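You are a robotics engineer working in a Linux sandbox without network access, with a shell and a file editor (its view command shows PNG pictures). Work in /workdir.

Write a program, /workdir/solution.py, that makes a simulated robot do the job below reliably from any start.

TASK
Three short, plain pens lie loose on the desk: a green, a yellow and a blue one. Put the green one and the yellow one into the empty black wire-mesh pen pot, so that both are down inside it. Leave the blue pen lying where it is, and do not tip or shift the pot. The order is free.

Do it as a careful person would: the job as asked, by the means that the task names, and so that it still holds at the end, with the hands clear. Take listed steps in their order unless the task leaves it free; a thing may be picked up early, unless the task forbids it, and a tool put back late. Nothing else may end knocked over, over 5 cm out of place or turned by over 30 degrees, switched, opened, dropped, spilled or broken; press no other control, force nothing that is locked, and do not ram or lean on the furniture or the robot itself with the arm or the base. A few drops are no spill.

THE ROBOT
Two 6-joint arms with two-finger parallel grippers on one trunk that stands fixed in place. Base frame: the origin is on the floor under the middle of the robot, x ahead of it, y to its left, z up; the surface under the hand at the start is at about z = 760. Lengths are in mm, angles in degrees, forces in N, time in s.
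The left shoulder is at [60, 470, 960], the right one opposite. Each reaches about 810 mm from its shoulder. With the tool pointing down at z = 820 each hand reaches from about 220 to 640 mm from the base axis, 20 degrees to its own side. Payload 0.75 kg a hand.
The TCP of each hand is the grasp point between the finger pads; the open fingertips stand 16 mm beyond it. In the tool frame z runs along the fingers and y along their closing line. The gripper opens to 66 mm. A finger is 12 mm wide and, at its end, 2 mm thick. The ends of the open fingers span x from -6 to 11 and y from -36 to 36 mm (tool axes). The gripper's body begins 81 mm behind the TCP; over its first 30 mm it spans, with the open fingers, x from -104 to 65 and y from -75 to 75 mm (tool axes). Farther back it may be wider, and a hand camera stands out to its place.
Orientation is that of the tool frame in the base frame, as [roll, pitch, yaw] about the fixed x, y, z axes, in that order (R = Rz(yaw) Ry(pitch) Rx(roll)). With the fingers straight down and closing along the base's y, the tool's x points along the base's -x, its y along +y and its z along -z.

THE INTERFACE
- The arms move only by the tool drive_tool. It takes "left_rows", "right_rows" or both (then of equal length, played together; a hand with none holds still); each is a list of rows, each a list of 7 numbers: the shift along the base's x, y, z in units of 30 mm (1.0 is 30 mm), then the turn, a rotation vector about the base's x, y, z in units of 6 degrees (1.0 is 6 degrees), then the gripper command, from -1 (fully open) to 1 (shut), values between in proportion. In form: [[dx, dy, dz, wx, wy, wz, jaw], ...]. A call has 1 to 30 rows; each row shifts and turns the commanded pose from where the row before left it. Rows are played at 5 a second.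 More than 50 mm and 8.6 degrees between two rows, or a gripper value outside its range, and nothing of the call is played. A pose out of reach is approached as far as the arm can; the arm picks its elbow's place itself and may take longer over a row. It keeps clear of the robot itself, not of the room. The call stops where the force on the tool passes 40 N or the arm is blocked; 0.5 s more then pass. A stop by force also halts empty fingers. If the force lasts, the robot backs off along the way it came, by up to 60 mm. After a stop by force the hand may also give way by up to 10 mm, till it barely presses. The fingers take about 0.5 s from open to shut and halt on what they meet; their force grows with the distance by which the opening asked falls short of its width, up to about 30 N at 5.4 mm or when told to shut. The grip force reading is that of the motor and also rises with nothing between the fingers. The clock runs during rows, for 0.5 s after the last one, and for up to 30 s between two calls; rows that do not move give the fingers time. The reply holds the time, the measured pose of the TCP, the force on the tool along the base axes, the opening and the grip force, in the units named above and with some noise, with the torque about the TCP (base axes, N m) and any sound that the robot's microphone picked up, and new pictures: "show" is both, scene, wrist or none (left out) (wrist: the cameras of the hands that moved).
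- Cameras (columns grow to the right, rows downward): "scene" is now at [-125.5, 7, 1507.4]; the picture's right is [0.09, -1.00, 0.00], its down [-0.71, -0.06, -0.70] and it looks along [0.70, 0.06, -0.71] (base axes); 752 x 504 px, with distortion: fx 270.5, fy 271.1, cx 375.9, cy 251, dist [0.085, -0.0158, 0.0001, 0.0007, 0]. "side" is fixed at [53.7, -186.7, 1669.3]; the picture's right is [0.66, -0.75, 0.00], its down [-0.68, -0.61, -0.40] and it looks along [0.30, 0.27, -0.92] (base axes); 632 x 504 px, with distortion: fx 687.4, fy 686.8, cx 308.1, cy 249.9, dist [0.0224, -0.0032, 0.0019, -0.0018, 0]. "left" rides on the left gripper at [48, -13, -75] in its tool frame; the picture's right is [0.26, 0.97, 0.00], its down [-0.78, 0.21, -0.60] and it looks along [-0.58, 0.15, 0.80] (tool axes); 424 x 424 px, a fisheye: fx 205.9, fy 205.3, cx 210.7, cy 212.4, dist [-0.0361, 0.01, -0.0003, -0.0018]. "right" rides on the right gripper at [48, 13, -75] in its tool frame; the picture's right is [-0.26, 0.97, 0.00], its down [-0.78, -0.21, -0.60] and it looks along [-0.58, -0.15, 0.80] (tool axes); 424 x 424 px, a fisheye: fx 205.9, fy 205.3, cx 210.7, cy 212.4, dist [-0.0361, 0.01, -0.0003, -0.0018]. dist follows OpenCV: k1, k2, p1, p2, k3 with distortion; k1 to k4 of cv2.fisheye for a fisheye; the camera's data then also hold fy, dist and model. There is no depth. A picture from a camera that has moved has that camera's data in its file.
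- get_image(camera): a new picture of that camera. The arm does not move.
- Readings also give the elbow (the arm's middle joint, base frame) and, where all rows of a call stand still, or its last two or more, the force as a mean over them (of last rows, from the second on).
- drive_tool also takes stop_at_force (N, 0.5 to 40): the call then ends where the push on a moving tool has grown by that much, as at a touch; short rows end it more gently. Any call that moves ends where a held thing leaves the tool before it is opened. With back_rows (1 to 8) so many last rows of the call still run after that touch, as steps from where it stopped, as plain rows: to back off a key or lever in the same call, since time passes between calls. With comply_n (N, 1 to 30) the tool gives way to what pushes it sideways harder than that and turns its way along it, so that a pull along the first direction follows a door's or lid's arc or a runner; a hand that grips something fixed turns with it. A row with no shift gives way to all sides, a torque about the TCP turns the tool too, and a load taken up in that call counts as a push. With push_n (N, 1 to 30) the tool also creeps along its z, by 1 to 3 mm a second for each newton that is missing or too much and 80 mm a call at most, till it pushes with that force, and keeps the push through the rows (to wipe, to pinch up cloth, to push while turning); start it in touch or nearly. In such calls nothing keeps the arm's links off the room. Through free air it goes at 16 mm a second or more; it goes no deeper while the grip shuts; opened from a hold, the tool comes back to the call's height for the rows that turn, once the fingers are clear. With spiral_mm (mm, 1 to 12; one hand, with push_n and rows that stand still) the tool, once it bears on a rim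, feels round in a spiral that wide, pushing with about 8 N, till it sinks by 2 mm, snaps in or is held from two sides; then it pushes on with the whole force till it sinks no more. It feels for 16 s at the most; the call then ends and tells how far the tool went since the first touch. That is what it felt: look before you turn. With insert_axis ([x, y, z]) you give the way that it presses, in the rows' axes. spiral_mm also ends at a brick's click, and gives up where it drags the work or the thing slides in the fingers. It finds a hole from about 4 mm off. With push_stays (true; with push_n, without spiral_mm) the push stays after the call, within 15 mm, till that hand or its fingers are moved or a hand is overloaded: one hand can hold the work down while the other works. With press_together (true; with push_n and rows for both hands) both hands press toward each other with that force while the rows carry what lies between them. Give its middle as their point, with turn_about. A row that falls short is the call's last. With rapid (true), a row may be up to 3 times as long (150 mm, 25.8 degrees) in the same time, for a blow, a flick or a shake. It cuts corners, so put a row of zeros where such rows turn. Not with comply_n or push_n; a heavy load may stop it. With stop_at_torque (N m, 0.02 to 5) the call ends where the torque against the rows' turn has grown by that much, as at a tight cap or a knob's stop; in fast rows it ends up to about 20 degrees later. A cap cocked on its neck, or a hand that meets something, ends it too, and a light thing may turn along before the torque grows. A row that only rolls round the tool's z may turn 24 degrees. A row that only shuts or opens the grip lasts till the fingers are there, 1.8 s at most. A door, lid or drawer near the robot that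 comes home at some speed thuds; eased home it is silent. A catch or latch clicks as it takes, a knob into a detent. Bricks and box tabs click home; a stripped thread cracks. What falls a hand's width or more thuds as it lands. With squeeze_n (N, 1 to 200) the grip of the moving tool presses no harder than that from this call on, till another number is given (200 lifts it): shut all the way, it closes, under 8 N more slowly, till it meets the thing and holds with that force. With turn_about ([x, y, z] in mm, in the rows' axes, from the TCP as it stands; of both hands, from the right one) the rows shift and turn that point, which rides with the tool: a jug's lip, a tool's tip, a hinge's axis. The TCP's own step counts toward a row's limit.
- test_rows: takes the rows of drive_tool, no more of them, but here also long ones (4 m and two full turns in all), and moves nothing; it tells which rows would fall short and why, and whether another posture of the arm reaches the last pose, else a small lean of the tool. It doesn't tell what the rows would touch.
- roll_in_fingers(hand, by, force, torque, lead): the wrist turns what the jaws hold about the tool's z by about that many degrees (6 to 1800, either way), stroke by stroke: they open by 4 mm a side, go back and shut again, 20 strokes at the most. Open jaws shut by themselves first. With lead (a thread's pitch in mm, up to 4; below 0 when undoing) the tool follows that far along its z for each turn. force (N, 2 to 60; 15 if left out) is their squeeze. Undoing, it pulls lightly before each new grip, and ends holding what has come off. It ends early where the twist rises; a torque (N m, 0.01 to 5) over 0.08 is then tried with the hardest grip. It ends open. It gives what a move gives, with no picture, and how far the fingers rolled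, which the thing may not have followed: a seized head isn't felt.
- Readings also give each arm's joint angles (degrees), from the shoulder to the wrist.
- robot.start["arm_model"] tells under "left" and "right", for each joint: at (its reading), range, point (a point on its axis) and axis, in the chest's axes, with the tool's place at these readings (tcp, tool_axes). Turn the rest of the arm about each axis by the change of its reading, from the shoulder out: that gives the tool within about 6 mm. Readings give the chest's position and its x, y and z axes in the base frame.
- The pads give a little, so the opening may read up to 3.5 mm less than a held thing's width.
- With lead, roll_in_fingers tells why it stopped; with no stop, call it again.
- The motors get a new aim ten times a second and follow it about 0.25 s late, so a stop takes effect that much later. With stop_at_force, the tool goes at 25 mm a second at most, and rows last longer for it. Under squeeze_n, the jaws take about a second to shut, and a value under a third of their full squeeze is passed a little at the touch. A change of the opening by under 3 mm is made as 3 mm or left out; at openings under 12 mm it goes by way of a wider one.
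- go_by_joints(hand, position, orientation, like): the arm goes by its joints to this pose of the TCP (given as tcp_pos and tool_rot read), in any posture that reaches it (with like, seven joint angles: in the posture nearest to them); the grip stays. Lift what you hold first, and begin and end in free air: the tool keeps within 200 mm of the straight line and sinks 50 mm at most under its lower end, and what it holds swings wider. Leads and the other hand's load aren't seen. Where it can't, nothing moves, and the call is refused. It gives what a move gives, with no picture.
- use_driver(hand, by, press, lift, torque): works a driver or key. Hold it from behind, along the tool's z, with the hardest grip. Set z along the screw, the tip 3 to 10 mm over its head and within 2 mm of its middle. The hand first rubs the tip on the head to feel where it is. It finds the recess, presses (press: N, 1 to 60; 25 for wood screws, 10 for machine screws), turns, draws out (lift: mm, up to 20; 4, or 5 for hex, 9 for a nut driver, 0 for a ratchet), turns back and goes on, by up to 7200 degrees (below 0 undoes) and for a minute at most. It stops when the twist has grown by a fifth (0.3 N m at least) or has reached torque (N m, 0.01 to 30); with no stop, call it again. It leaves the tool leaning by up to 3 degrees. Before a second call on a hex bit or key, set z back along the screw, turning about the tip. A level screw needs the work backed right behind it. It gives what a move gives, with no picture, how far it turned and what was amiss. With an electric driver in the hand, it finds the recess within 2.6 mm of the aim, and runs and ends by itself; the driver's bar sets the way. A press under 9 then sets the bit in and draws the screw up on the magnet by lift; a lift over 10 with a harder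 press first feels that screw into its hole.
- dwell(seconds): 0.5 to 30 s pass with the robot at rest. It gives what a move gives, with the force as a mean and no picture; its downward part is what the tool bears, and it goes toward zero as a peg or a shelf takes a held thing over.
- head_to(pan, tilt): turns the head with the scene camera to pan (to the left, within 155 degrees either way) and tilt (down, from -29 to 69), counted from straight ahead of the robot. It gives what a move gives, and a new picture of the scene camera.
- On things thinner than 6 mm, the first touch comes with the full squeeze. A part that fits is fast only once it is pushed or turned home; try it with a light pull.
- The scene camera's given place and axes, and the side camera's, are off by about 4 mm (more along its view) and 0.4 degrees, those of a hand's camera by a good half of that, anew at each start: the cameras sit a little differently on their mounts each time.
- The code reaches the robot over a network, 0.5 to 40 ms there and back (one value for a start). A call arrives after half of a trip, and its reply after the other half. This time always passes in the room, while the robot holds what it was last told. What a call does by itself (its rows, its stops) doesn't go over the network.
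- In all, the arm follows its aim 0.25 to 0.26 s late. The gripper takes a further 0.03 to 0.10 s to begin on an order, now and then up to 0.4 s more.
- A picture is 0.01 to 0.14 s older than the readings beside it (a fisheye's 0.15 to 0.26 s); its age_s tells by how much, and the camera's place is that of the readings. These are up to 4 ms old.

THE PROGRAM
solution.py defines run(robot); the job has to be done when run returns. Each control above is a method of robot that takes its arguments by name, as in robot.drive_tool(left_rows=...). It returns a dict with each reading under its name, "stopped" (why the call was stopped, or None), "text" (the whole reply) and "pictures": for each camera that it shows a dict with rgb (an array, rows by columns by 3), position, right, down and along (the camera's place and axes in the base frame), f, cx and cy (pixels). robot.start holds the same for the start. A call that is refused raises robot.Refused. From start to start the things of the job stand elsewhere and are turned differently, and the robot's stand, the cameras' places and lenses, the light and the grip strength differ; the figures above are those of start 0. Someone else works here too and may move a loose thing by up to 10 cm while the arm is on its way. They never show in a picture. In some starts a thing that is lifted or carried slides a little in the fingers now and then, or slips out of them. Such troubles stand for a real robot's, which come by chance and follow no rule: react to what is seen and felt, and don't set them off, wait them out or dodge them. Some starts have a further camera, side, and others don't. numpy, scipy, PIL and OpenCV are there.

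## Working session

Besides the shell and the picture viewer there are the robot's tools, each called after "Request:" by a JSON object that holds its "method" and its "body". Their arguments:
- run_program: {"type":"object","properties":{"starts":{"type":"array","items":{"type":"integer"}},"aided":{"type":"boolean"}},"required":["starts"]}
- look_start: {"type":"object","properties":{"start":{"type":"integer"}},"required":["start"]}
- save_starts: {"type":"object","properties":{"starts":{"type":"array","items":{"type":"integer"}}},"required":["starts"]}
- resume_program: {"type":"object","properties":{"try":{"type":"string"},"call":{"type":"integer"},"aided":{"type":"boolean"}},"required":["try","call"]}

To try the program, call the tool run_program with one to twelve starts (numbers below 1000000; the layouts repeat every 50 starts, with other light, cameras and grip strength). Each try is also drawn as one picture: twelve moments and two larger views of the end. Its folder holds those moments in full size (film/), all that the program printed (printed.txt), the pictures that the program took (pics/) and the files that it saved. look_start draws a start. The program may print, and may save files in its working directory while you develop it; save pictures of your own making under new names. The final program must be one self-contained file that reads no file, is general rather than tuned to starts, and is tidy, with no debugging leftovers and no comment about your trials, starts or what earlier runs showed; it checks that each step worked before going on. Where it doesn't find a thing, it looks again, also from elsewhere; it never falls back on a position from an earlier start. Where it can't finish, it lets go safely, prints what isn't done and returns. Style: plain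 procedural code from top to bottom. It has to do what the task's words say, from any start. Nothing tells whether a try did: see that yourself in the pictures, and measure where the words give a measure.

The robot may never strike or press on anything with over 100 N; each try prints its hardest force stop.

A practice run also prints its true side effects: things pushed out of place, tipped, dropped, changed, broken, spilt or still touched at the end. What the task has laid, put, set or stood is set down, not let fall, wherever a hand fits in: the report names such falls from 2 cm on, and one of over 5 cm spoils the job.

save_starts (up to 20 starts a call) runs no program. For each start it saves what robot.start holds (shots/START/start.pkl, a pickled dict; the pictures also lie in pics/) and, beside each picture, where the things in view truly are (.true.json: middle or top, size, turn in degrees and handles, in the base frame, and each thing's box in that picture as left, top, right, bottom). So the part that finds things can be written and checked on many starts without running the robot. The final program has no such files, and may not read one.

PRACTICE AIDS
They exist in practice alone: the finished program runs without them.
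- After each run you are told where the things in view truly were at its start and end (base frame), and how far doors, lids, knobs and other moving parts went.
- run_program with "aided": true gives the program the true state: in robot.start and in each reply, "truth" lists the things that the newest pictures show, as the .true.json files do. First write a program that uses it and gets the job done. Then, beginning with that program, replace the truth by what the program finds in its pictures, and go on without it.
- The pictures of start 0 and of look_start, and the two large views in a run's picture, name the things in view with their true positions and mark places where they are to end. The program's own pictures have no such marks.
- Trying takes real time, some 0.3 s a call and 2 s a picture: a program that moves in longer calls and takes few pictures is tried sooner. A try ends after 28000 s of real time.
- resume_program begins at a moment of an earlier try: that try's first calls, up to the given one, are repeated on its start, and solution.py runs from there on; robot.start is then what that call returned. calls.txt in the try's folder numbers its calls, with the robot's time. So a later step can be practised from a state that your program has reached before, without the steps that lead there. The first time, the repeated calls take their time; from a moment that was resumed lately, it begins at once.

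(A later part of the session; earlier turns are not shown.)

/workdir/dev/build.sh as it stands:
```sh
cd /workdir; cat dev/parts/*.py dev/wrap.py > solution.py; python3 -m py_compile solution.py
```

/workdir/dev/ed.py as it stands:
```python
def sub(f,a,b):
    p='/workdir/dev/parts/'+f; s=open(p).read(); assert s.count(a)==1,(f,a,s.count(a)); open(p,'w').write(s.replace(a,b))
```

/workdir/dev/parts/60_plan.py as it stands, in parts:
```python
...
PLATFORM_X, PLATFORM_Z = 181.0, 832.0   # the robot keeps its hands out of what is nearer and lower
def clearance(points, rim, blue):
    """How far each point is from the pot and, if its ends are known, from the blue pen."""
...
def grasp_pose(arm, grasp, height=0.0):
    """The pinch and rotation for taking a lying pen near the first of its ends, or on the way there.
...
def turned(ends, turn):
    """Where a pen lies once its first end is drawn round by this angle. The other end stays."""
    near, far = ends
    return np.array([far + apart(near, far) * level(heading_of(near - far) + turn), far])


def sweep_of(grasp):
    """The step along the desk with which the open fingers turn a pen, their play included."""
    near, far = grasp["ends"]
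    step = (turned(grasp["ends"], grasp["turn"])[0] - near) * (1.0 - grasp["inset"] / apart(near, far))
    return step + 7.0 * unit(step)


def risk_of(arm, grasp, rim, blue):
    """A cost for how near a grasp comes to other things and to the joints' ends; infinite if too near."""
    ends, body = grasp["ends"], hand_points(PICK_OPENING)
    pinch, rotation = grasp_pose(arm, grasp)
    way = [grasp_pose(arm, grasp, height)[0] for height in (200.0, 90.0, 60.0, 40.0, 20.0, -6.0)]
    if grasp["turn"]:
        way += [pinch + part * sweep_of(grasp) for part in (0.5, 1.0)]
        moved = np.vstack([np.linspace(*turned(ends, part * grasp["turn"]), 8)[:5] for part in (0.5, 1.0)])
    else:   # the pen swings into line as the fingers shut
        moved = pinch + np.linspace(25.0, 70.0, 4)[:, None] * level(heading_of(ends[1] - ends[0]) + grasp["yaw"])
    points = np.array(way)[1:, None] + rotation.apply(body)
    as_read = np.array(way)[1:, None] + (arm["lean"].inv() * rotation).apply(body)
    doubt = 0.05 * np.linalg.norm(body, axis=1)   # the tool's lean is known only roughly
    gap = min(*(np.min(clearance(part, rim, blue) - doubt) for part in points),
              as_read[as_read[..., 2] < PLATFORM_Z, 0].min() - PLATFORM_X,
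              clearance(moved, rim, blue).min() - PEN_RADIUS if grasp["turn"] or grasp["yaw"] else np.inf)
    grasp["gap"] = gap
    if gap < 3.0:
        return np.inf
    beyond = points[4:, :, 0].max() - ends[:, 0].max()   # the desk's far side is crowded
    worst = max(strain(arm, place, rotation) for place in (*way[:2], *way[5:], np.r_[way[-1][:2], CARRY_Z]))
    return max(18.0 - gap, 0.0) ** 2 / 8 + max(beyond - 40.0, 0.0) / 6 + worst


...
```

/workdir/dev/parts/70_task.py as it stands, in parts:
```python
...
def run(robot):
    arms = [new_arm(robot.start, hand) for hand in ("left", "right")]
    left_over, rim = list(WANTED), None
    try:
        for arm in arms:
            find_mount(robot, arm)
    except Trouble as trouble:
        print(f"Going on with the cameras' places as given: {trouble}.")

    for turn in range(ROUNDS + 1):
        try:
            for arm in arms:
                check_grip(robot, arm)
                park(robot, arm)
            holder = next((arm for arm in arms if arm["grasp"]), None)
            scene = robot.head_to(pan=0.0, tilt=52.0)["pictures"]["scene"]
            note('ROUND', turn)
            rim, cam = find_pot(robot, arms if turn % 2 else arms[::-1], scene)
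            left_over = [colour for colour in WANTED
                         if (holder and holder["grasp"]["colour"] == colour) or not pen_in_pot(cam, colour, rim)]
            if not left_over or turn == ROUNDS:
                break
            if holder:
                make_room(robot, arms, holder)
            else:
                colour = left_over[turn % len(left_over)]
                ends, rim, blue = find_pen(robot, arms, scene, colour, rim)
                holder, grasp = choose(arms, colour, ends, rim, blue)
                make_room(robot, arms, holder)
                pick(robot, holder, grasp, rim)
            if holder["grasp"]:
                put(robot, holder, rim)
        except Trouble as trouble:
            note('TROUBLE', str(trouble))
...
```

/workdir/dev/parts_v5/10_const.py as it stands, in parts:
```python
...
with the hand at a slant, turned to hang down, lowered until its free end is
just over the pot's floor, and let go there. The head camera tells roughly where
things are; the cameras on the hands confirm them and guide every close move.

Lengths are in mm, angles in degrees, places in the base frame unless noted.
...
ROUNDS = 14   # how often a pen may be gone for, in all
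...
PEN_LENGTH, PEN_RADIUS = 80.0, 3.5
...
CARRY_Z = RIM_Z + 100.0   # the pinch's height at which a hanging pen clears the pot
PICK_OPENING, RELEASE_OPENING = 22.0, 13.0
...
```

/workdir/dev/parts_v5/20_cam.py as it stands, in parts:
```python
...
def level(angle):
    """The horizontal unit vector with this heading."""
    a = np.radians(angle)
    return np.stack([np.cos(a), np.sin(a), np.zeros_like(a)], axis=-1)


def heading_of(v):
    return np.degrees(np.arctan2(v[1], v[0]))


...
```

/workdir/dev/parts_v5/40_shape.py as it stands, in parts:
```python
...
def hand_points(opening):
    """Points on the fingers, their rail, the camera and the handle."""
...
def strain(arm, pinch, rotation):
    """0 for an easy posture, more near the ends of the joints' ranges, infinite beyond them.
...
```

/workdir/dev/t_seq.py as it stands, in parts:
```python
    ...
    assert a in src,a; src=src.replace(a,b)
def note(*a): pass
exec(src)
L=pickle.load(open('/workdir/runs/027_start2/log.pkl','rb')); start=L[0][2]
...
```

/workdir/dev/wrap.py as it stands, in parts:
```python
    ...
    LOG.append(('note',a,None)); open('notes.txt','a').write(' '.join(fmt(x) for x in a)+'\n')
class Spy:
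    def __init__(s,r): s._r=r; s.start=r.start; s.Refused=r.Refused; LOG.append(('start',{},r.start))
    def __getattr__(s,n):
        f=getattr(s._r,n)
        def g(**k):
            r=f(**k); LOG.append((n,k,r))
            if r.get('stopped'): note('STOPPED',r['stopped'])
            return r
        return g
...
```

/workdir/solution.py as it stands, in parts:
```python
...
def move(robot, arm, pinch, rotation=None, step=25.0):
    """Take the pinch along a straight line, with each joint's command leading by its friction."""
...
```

```bash
cd /workdir && python3 - <<'EOF'
exec(open('dev/ed.py').read())
sub('70_task.py','''    for turn in range(ROUNDS + 1):
''','''    for attempt in range(ROUNDS + 1):
''')
sub('70_task.py',"note('ROUND', turn)","note('ROUND', attempt)")
sub('70_task.py',"arms if turn % 2 else","arms if attempt % 2 else")
sub('70_task.py',"or turn == ROUNDS","or attempt == ROUNDS")
sub('70_task.py',"left_over[turn % len(left_over)]","left_over[attempt % len(left_over)]")
sub('60_plan.py','''    grasp["gap"] = gap
''','''    note_gap(grasp, gap)
''')
sub('10_const.py','''just over the pot's floor, and let go there. The head camera tells roughly where
things are; the cameras on the hands confirm them and guide every close move.
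''','''just over the pot's floor, and let go there. A pen that leaves the hand no room
is first turned on the desk. The head camera tells roughly where things are; the
cameras on the hands confirm them and guide every close move.
''')
s=open('dev/wrap.py').read().replace("class Spy:","def note_gap(g,gap): g['gap']=gap\nclass Spy:"); open('dev/wrap.py','w').write(s)
s=open('dev/t_seq.py').read().replace("def note(*a): pass","def note(*a): pass\ndef note_gap(g,gap): g['gap']=gap"); open('dev/t_seq.py','w').write(s)
open('dev/clean.sh','w').write('''cd /workdir; cat dev/parts/*.py | grep -v "^ *note(\\|^ *note_gap(" > solution.py; python3 -m py_compile solution.py; python3 -m pyflakes solution.py 2>/dev/null; grep -c "" solution.py; awk 'length>120{print FILENAME": "FNR": "length}' solution.py; grep -n "note" solution.py\n''')
EOF
sh dev/clean.sh; sed -n '/^# -* planning/,$p' solution.py
```

```text
926
9:Lengths are in mm, angles in degrees, places in the base frame unless noted.
# ---------------------------------------------------------------- planning

PLATFORM_X, PLATFORM_Z = 181.0, 832.0   # the robot keeps its hands out of what is nearer and lower


def clearance(points, rim, blue):
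    """How far each point is from the pot and, if its ends are known, from the blue pen."""
    gaps = np.hypot(np.maximum(apart(points, rim) - POT_RADIUS, 0.0), np.maximum(points[:, 2] - RIM_Z, 0.0))
    if blue is not None:
        to_blue = np.linalg.norm(points[:, None] - np.linspace(*blue, 17), axis=2).min(axis=1)
        gaps = np.minimum(gaps, to_blue - PEN_RADIUS)
    return gaps


def grasp_pose(arm, grasp, height=0.0):
    """The pinch and rotation for taking a lying pen near the first of its ends, or on the way there.

    The last stretch follows the camera's line of sight, so the pen shows between the
    fingertips. Higher up, the hand stays back so that its fingers don't hide the pen.
    """
    near, far = grasp["ends"]
    heading = heading_of(far - near) + grasp["yaw"]
    rotation = tool_rotation(heading, grasp["tilt"], grasp["roll"])
    low, back = min(height, 60.0), np.interp(height, [20.0, 60.0, 120.0, 200.0], [0.0, 22.0, 48.0, 100.0])
    way = low * sight_line(arm, rotation) + (height - low) * UP - back * level(heading)
    return near + grasp["inset"] * unit(far - near) + way, rotation


def turned(ends, turn):
    """Where a pen lies once its first end is drawn round by this angle. The other end stays."""
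    near, far = ends
    return np.array([far + apart(near, far) * level(heading_of(near - far) + turn), far])


def sweep_of(grasp):
    """The step along the desk with which the open fingers turn a pen, their play included."""
    near, far = grasp["ends"]
    step = (turned(grasp["ends"], grasp["turn"])[0] - near) * (1.0 - grasp["inset"] / apart(near, far))
    return step + 7.0 * unit(step)


def risk_of(arm, grasp, rim, blue):
    """A cost for how near a grasp comes to other things and to the joints' ends; infinite if too near."""
    ends, body = grasp["ends"], hand_points(PICK_OPENING)
    pinch, rotation = grasp_pose(arm, grasp)
    way = [grasp_pose(arm, grasp, height)[0] for height in (200.0, 90.0, 60.0, 40.0, 20.0, -6.0)]
    if grasp["turn"]:
        way += [pinch + part * sweep_of(grasp) for part in (0.5, 1.0)]
        moved = np.vstack([np.linspace(*turned(ends, part * grasp["turn"]), 8)[:5] for part in (0.5, 1.0)])
    else:   # the pen swings into line as the fingers shut
        moved = pinch + np.linspace(25.0, 70.0, 4)[:, None] * level(heading_of(ends[1] - ends[0]) + grasp["yaw"])
    points = np.array(way)[1:, None] + rotation.apply(body)
    as_read = np.array(way)[1:, None] + (arm["lean"].inv() * rotation).apply(body)
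    doubt = 0.05 * np.linalg.norm(body, axis=1)   # the tool's lean is known only roughly
    gap = min(*(np.min(clearance(part, rim, blue) - doubt) for part in points),
              as_read[as_read[..., 2] < PLATFORM_Z, 0].min() - PLATFORM_X,
              clearance(moved, rim, blue).min() - PEN_RADIUS if grasp["turn"] or grasp["yaw"] else np.inf)
    if gap < 3.0:
        return np.inf
    beyond = points[4:, :, 0].max() - ends[:, 0].max()   # the desk's far side is crowded
    worst = max(strain(arm, place, rotation) for place in (*way[:2], *way[5:], np.r_[way[-1][:2], CARRY_Z]))
    return max(18.0 - gap, 0.0) ** 2 / 8 + max(beyond - 40.0, 0.0) / 6 + worst


def plan_grasp(arm, ends, turn, rim, blue):
    """The least awkward way to take a pen by its first end or, with a turn, to draw that end round."""
    best = None
    yaws = sorted(np.arange(-50.0, 51.0, 10.0), key=abs)[:None if turn else 3]
    for tilt, yaw, roll in itertools.product((38.0, 32.0, 26.0, 20.0, 12.0), yaws, (0.0, -8.0, 8.0)):
        across = max(abs(yaw), abs(yaw - turn))
        wedge = np.sin(np.radians(across)) / np.tan(np.radians(73.0 - tilt))   # a sloping finger rides on the pen
        cost = (4.0 + abs(turn) / 10 if turn else 0.6 * (38.0 - tilt)) + 20.0 * wedge ** 2 + (roll / 4) ** 2
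        cost += sum(max(4.0 - np.linalg.norm(other - [tilt, yaw, roll]) / 4, 0.0) for other in arm["tried"])
        if across > 50.0 or (best and cost >= best["cost"]):
            continue
        grasp = {"ends": ends, "turn": turn, "tilt": tilt, "yaw": yaw, "roll": roll,
                 "inset": 11.0 + abs(yaw) / 4 if turn else 9.0}
        cost += risk_of(arm, grasp, rim, blue)
        if cost < (best["cost"] if best else np.inf):
            best = dict(grasp, cost=cost)
    return best


def lift_over(points, radius, gap):
    """For each row of points: the lift that keeps them gap from a level ring round the origin."""
    room = gap ** 2 - (apart(points, 0.0) - radius) ** 2
    return np.where(room > 0, np.sqrt(np.abs(room)) - points[..., 2], -np.inf).max(axis=1)


def release_offset(heading, tilt, tip):
    """Where to let go, from the rim's centre, of a pen whose free end is at tip in the tool frame.

    The hand leans away from the heading and the pen back toward it. Both go straight
    down as deep as the fingers stay clear of the rim, and the pen of one that leans
    across the pot. The cost is the pen's fall, and more where it comes near the wall.
    """
    rotation = tool_rotation(heading, -tilt)
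    shifts = np.arange(-24.0, 15.0)[:, None, None] * level(heading)
    body = rotation.apply(hand_points(RELEASE_OPENING)) + shifts
    pen = rotation.apply(np.linspace(tip, tip - PEN_LENGTH * unit(tip), 41)) + shifts
    pen_gap = MESH_RADIUS - PEN_RADIUS - apart(pen, 0.0).max(axis=1)
    height = np.maximum(lift_over(body, MESH_RADIUS, RIM_GAP),
                        lift_over(pen, 0.0, 2 * PEN_RADIUS + 3.0) + LEANING_PEN_Z - RIM_Z)
    fall = height + pen[:, 0, 2] + POT_HEIGHT - 1.0
    cost = np.maximum(fall, 4.0) + np.maximum(RIM_GAP + 3.0 - pen_gap, 0.0) ** 2
    i = cost.argmin()
    return shifts[i, 0] + (height[i] + max(4.0 - fall[i], 0.0)) * UP, cost[i]


def plan_release(arm, rim, tip):
    """The heading and tilt that let the pen fall least, of those this arm reaches, or None."""
    heading, best = heading_of(arm["shoulder"] - rim), None
    for tilt in np.arange(5.0, 61.0, 5.0):
        offset, fall = release_offset(heading, tilt, tip)
        places = (rim + offset, np.r_[(rim + offset)[:2], CARRY_Z])
        cost = fall + max(strain(arm, place, tool_rotation(heading, -tilt)) for place in places)
        if fall < 42.0 and cost < (best["cost"] if best else np.inf):
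            best = {"heading": heading, "tilt": tilt, "fall": fall, "cost": cost}
    return best


def best_take(arms, ends, rim, blue):
    """The cost, arm and grasp with which a pen is easiest to take and to put in."""
    best = (np.inf, None, None)
    for arm, way in itertools.product(arms, (ends, ends[::-1])):
        grasp = plan_grasp(arm, way, 0.0, rim, blue)
        if grasp and grasp["cost"] < best[0]:
            tip = (PEN_LENGTH - grasp["inset"]) * level(86.0 - grasp["tilt"])[[1, 2, 0]]
            release = plan_release(arm, rim, tip)
            if release and grasp["cost"] + release["cost"] < best[0]:
                best = (grasp["cost"] + release["cost"], arm, grasp)
    return best


def choose(arms, colour, ends, rim, blue):
    """The arm and the grasp to begin with. A pen that lies awkwardly is first turned on the desk."""
    best = best_take(arms, ends, rim, blue)
    for turn, way, arm in itertools.product((25.0, -25.0, 50.0, -50.0), (ends, ends[::-1]), arms):
        grasp = plan_grasp(arm, way, turn, rim, blue) if best[0] > 20.0 else None
        if grasp and grasp["cost"] < best[0]:
            cost = grasp["cost"] + best_take(arms, turned(way, turn), rim, blue)[0]
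            if cost < best[0]:
                best = (cost, arm, grasp)
    if best[0] == np.inf:
        raise Trouble(f"neither hand gets at the {colour} pen")
    return best[1], dict(best[2], colour=colour)


# ---------------------------------------------------------------- the job

LOOKOUTS = [np.array([x, y, DESK_Z]) for y in (0.0, 220.0, -220.0) for x in (330.0, 480.0)]


def make_room(robot, arms, arm):
    for other in arms:
        if other is not arm:
            park(robot, other)


def find_pot(robot, arms, scene):
    """The rim's centre, and a hand's picture of the pot from above."""
    for spot, arm in itertools.product([search_pot(scene, DESK_AREA, 0.5)[0]] + LOOKOUTS, arms):
        make_room(robot, arms, arm)
        for _ in range(2):
            cam = look_at(robot, arm, spot)
            rim = see_pot(arm, cam, DESK_AREA) if cam else None
            if rim is None:
                break
            if apart(rim, spot) < 50.0:
                return rim, cam
            spot = rim
    raise Trouble("the pot isn't to be seen")


def find_pen(robot, arms, scene, colour, rim):
    """The pen's ends, the pot's rim and the blue pen's ends, as a hand sees them from over the pen."""
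    for first_spot in [search_pen(scene, tint_of(scene, colour), DESK_AREA)[0]] + LOOKOUTS:
        for arm in sorted(arms, key=lambda arm: apart(arm["shoulder"], first_spot)):
            make_room(robot, arms, arm)
            spot = first_spot
            for _ in range(2):
                cam = look_at(robot, arm, spot)
                if not cam:
                    break
                seen = see_pot(arm, cam, around(rim, 70.0), 0.55)
                ends = lying_pen(cam, colour, DESK_AREA)
                if ends is None:
                    break
                if is_whole(ends) and apart(ends.mean(axis=0), spot) < 60.0:
                    return ends, rim if seen is None else seen, lying_pen(cam, "blue", around(spot, 150.0))
                spot = ends.mean(axis=0)
    raise Trouble(f"the {colour} pen isn't to be seen")


def follow_pen(cam, grasp, slack):
    """The grasp with the pen's ends as seen now, if they are still about where they were."""
    ends = lying_pen(cam, grasp["colour"], around(grasp["ends"].mean(axis=0), slack + 10.0))
    if is_whole(ends):
        near, far = grasp["ends"]
        for way, least in ((ends, 0.0), (ends[::-1], 13.0)):   # the point is no hold
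            if apart(way, grasp["ends"]).max() < slack and (way[1] - way[0]) @ (far - near) > 0:
                return dict(grasp, ends=way, inset=max(grasp["inset"], least))
    raise Trouble(f"the {grasp['colour']} pen isn't seen where it was")


def follow_pot(arm, cam, rim, slack):
    """The rim's centre as seen now, if the pot is still about where it was."""
    expected = pot_in_view(cam, rim)
    seen = see_pot(arm, cam, around(rim, 130.0), 0.45 if expected else 0.62)
    if seen is None and not expected:
        return rim
    if seen is None or apart(seen, rim) > slack:
        raise Trouble("the pot isn't seen where it was")
    return seen


def pick(robot, arm, grasp, rim):
    """Come down on the pen step by step, watching it and the pot; then lift it, or only turn it."""
    rise(robot, arm)
    set_jaws(robot, arm, PICK_OPENING)
    move(robot, arm, *grasp_pose(arm, grasp, 200.0))
    cam = look(robot, arm)
    rim = follow_pot(arm, cam, rim, 60.0)
    grasp = follow_pen(cam, grasp, 60.0)
    blue = lying_pen(cam, "blue", around(grasp["ends"][0], 150.0))
    again = plan_grasp(arm, grasp["ends"], grasp["turn"], rim, blue)
    if again is None:
        raise Trouble(f"there is no room to take the {grasp['colour']} pen")
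    grasp.update(again)
    arm["tried"].append(np.array([grasp["tilt"], grasp["yaw"], grasp["roll"]]))
    for height, slack in ((120.0, 30.0), (60.0, 20.0), (20.0, 15.0)):
        move(robot, arm, *grasp_pose(arm, grasp, height))
        cam = look(robot, arm)
        if height > 20.0:
            rim = follow_pot(arm, cam, rim, slack)
        grasp = follow_pen(cam, grasp, slack)
    settle(robot, arm, *grasp_pose(arm, grasp, 12.0), 25.0, 2.5)
    touch_desk(robot, arm)
    if grasp["turn"]:
        move(robot, arm, tool_pose(arm)[0] + sweep_of(grasp), step=4.0)
    else:
        for opening in (17.0, 13.5, 10.0, 6.5):   # little by little, so that the pen swings into line
            set_jaws(robot, arm, opening)
        if not grip(robot, arm):
            raise Trouble(f"the fingers have missed the {grasp['colour']} pen")
        arm["grasp"], arm["tried"] = grasp, []
    rise(robot, arm)


def put(robot, arm, rim):
    """Lower the held pen into the pot step by step, watching both, and let go at the bottom."""
    cam = look_at(robot, arm, rim) or look(robot, arm)
    tip = see_tip(arm, cam)
    rim = follow_pot(arm, cam, rim, 50.0)
    plan = plan_release(arm, rim, tip)
    if plan is None:
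        lay_down(robot, arm, rim)
        raise Trouble(f"the {arm['hand']} hand doesn't reach into the pot")
    rotation = tool_rotation(plan["heading"], -plan["tilt"])
    offset = release_offset(plan["heading"], plan["tilt"], tip)[0]
    for height, step, slack in ((95.0, 25.0, 28.0), (55.0, 12.0, 12.0), (22.0, 12.0, 8.0)):
        settle(robot, arm, rim + np.r_[offset[:2], max(height, offset[2] + 10.0)], rotation, step, 7.0)
        cam = look(robot, arm)
        seen = see_pot(arm, cam, around(rim, 130.0))
        if seen is None or apart(seen, rim) > slack:
            raise Trouble("the pot isn't seen where it was")
        rim = seen
        if height > 50.0:
            offset, cost = release_offset(plan["heading"], plan["tilt"], see_tip(arm, cam))
            if cost > plan["fall"] + 12.0:
                raise Trouble("the pen has slid in the fingers")
    settle(robot, arm, rim + offset, rotation, 6.0, 4.5)
    set_jaws(robot, arm, RELEASE_OPENING)
    arm["grasp"] = None
    rise(robot, arm)


def lay_down(robot, arm, rim):
    """Put the held pen back on the desk where it came from, or as near as the pot allows."""
    rise(robot, arm)
    pinch, rotation = grasp_pose(arm, arm["grasp"])
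    points = np.vstack([pinch + rotation.apply(hand_points(PICK_OPENING)), np.linspace(*arm["grasp"]["ends"], 9)])
    shift = np.zeros(3)
    while clearance(points + shift, rim, None).min() < 8.0:
        shift += 10.0 * level(heading_of(pinch - rim))
    move(robot, arm, np.r_[(pinch + shift)[:2], CARRY_Z], rotation)
    move(robot, arm, pinch + shift + 20.0 * sight_line(arm, rotation), rotation)
    touch_desk(robot, arm)
    set_jaws(robot, arm, PICK_OPENING)
    arm["grasp"] = None
    rise(robot, arm)


def check_grip(robot, arm):
    """After a step that didn't work: keep a pen that is held firmly, and else open the fingers."""
    if arm["grasp"]:
        set_jaws(robot, arm, 0.0)
        if not holds_pen(arm):
            arm["grasp"] = None
            set_jaws(robot, arm, RELEASE_OPENING)


def run(robot):
    arms = [new_arm(robot.start, hand) for hand in ("left", "right")]
    left_over, rim = list(WANTED), None
    try:
        for arm in arms:
            find_mount(robot, arm)
    except Trouble as trouble:
        print(f"Going on with the cameras' places as given: {trouble}.")

    for attempt in range(ROUNDS + 1):
        try:
            for arm in arms:
                check_grip(robot, arm)
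                park(robot, arm)
            holder = next((arm for arm in arms if arm["grasp"]), None)
            scene = robot.head_to(pan=0.0, tilt=52.0)["pictures"]["scene"]
            rim, cam = find_pot(robot, arms if attempt % 2 else arms[::-1], scene)
            left_over = [colour for colour in WANTED
                         if (holder and holder["grasp"]["colour"] == colour) or not pen_in_pot(cam, colour, rim)]
            if not left_over or attempt == ROUNDS:
                break
            if holder:
                make_room(robot, arms, holder)
            else:
                colour = left_over[attempt % len(left_over)]
                ends, rim, blue = find_pen(robot, arms, scene, colour, rim)
                holder, grasp = choose(arms, colour, ends, rim, blue)
                make_room(robot, arms, holder)
                pick(robot, holder, grasp, rim)
            if holder["grasp"]:
                put(robot, holder, rim)
        except Trouble as trouble:
            print(f"Looking again: {trouble}.")

    for arm in arms:
        try:
            if arm["grasp"] and holds_pen(arm):
                lay_down(robot, arm, rim)
            park(robot, arm)
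        except Trouble as trouble:
            print(f"Not tidied up: {trouble}.")
    for colour in left_over:
        print(f"Not done: the {colour} pen isn't seen in the pot.")
    if not left_over:
        print("Done: the green and the yellow pen are in the pot.")
```

```bash
cd /workdir && python3 - <<'EOF'
p='dev/parts/60_plan.py'; s=open(p).read()
a=s.index('def risk_of'); b=s.index('def lift_over')
s=s[:a]+'''def risk_of(arm, grasp, rim, blue):
    """A cost for how near a grasp comes to other things and to the joints' ends; infinite if too near."""
    ends, body = grasp["ends"], hand_points(PICK_OPENING)
    pinch, rotation = grasp_pose(arm, grasp)
    way = [grasp_pose(arm, grasp, height)[0] for height in (200.0, 90.0, 60.0, 40.0, 20.0, -6.0)]
    if grasp["turn"]:
        way += [pinch + part * sweep_of(grasp) for part in (0.5, 1.0)]
        pen = np.vstack([np.linspace(*turned(ends, part * grasp["turn"]), 8)[:5] for part in (0.5, 1.0)])
    else:   # the pen swings into line as the fingers shut
        pen = pinch + np.linspace(25.0, 70.0, 4)[:, None] * level(heading_of(ends[1] - ends[0]) + grasp["yaw"])
    way = np.array(way + [np.r_[way[-1][:2], CARRY_Z]])
    as_seen = way[:, None] + rotation.apply(body)
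    as_read = way[:, None] + (arm["lean"].inv() * rotation).apply(body)
    doubt = 0.05 * np.linalg.norm(body, axis=1)   # the tool's lean is known only roughly
    gap = min(np.min([clearance(points, rim, blue) - doubt for points in as_seen]),
              as_read[as_read[..., 2] < PLATFORM_Z, 0].min() - PLATFORM_X)
    if grasp["turn"] or grasp["yaw"]:
        gap = min(gap, clearance(pen, rim, blue).min() - PEN_RADIUS)
    note_gap(grasp, gap)
    if gap < 3.0:
        return np.inf
    beyond = as_seen[-1, :, 0].max() - ends[:, 0].max()   # the desk's far side is crowded
    worst = max(strain(arm, place, rotation) for place in way)
    return max(18.0 - gap, 0.0) ** 2 / 8 + max(beyond - 40.0, 0.0) / 6 + worst


def plan_grasp(arm, ends, turn, rim, blue):
    """The least awkward way to take a pen by its first end or, with a turn, to draw that end round.

    None if there is no way. The yaw is the hand's heading counted from the pen's.
    """
    best, widest = None, 50.0 if turn else 10.0
    yaws = sorted(np.arange(-widest, widest + 1.0, 10.0), key=abs)
    for tilt, yaw, roll in itertools.product((38.0, 32.0, 26.0, 20.0, 12.0), yaws, (0.0, -8.0, 8.0)):
        across = max(abs(yaw), abs(yaw - turn))
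        wedge = np.sin(np.radians(across)) / np.tan(np.radians(73.0 - tilt))   # a sloping finger rides on the pen
        cost = (4.0 + abs(turn) / 10 if turn else 0.6 * (38.0 - tilt)) + 20.0 * wedge ** 2 + (roll / 4) ** 2
        cost += sum(max(4.0 - np.linalg.norm(other - [tilt, yaw, roll]) / 4, 0.0) for other in arm["tried"])
        if across > widest or (best and cost >= best["cost"]):
            continue
        grasp = {"ends": ends, "turn": turn, "tilt": tilt, "yaw": yaw, "roll": roll,
                 "inset": 11.0 + abs(yaw) / 4 if turn else 9.0}
        cost += risk_of(arm, grasp, rim, blue)
        if cost < (best["cost"] if best else np.inf):
            best = dict(grasp, cost=cost)
    return best


'''+s[b:]
s=s.replace('''        grasp = plan_grasp(arm, way, turn, rim, blue) if best[0] > 20.0 else None
''','''        if best[0] < 20.0:
            break
        grasp = plan_grasp(arm, way, turn, rim, blue)
''')
open(p,'w').write(s)
EOF
sh dev/build.sh; time python3 dev/t_seq.py lay | awk 'NR%2==0'; time python3 dev/t_seq.py 120
```

```text
(400, -50, -62, 58) T-25:26/-50/-8 g14 c22 -> 38/10/0 g12 c9
(400, -50, -20, 58) 38/0/-8 g10 c11
(400, -50, -62, 45) T-25:26/-40/0 g14 c15 -> 38/10/8 g18 c5
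(400, -50, -20, 45) 38/0/0 g16 c0
(400, -50, -62, -45) T50:26/40/0 g14 c20 -> 38/0/0 g79 c0
(400, -50, -20, -45) 38/0/0 g16 c1
(400, -50, -62, -58) T50:32/40/8 g15 c26 -> 38/0/0 g67 c0
(400, -50, -20, -58) 38/0/0 g3 c25
(450, 0, -62, 58) T-25:26/-50/-8 g14 c22 -> 38/-10/0 g15 c4
(450, 0, -20, 58) 38/0/-8 g10 c16
(450, 0, -62, 45) T-25:26/-40/0 g14 c14 -> 38/-10/0 g15 c4
(450, 0, -20, 45) 38/0/0 g16 c0
(450, 0, -62, -45) T50:26/40/0 g14 c17 -> 38/0/0 g79 c0
(450, 0, -20, -45) 38/0/0 g16 c0
(450, 0, -62, -58) T50:32/40/8 g15 c26 -> 38/0/0 g67 c0
(450, 0, -20, -58) 38/0/8 g10 c16
(450, 50, -62, 58) T-25:26/-50/-8 g14 c22 -> 38/-10/0 g15 c2
(450, 50, -20, 58) 38/0/0 g3 c25
(450, 50, -62, 45) T-25:26/-40/0 g14 c15 -> 38/-10/0 g15 c2
(450, 50, -20, 45) 38/0/0 g16 c1
(450, 50, -62, -45) T50:26/40/0 g14 c17 -> 38/0/0 g79 c0
(450, 50, -20, -45) 38/0/0 g16 c0
(450, 50, -62, -58) T50:32/40/8 g15 c26 -> 38/0/0 g67 c0
(450, 50, -20, -58) 38/0/8 g10 c13
Counter({('ok', 2): 58, ('ok', 1): 54, ('XXX', 1): 5, ('ok', 3): 3})
10 pot [346.  96.] pen [283.  91.] 49 XXX
11 pot [385. -36.] pen [414.   3.] 154 XXX
13 pot [433.  94.] pen [502. 130.] 161 XXX
28 pot [437.  37.] pen [484.  52.] 119 XXX
74 pot [388. -25.] pen [270. -76.] 9 XXX
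real	1m35.486s
user	3m3.004s
sys	0m0.633s

real	4m3.475s
user	7m54.898s
sys	0m2.587s
```

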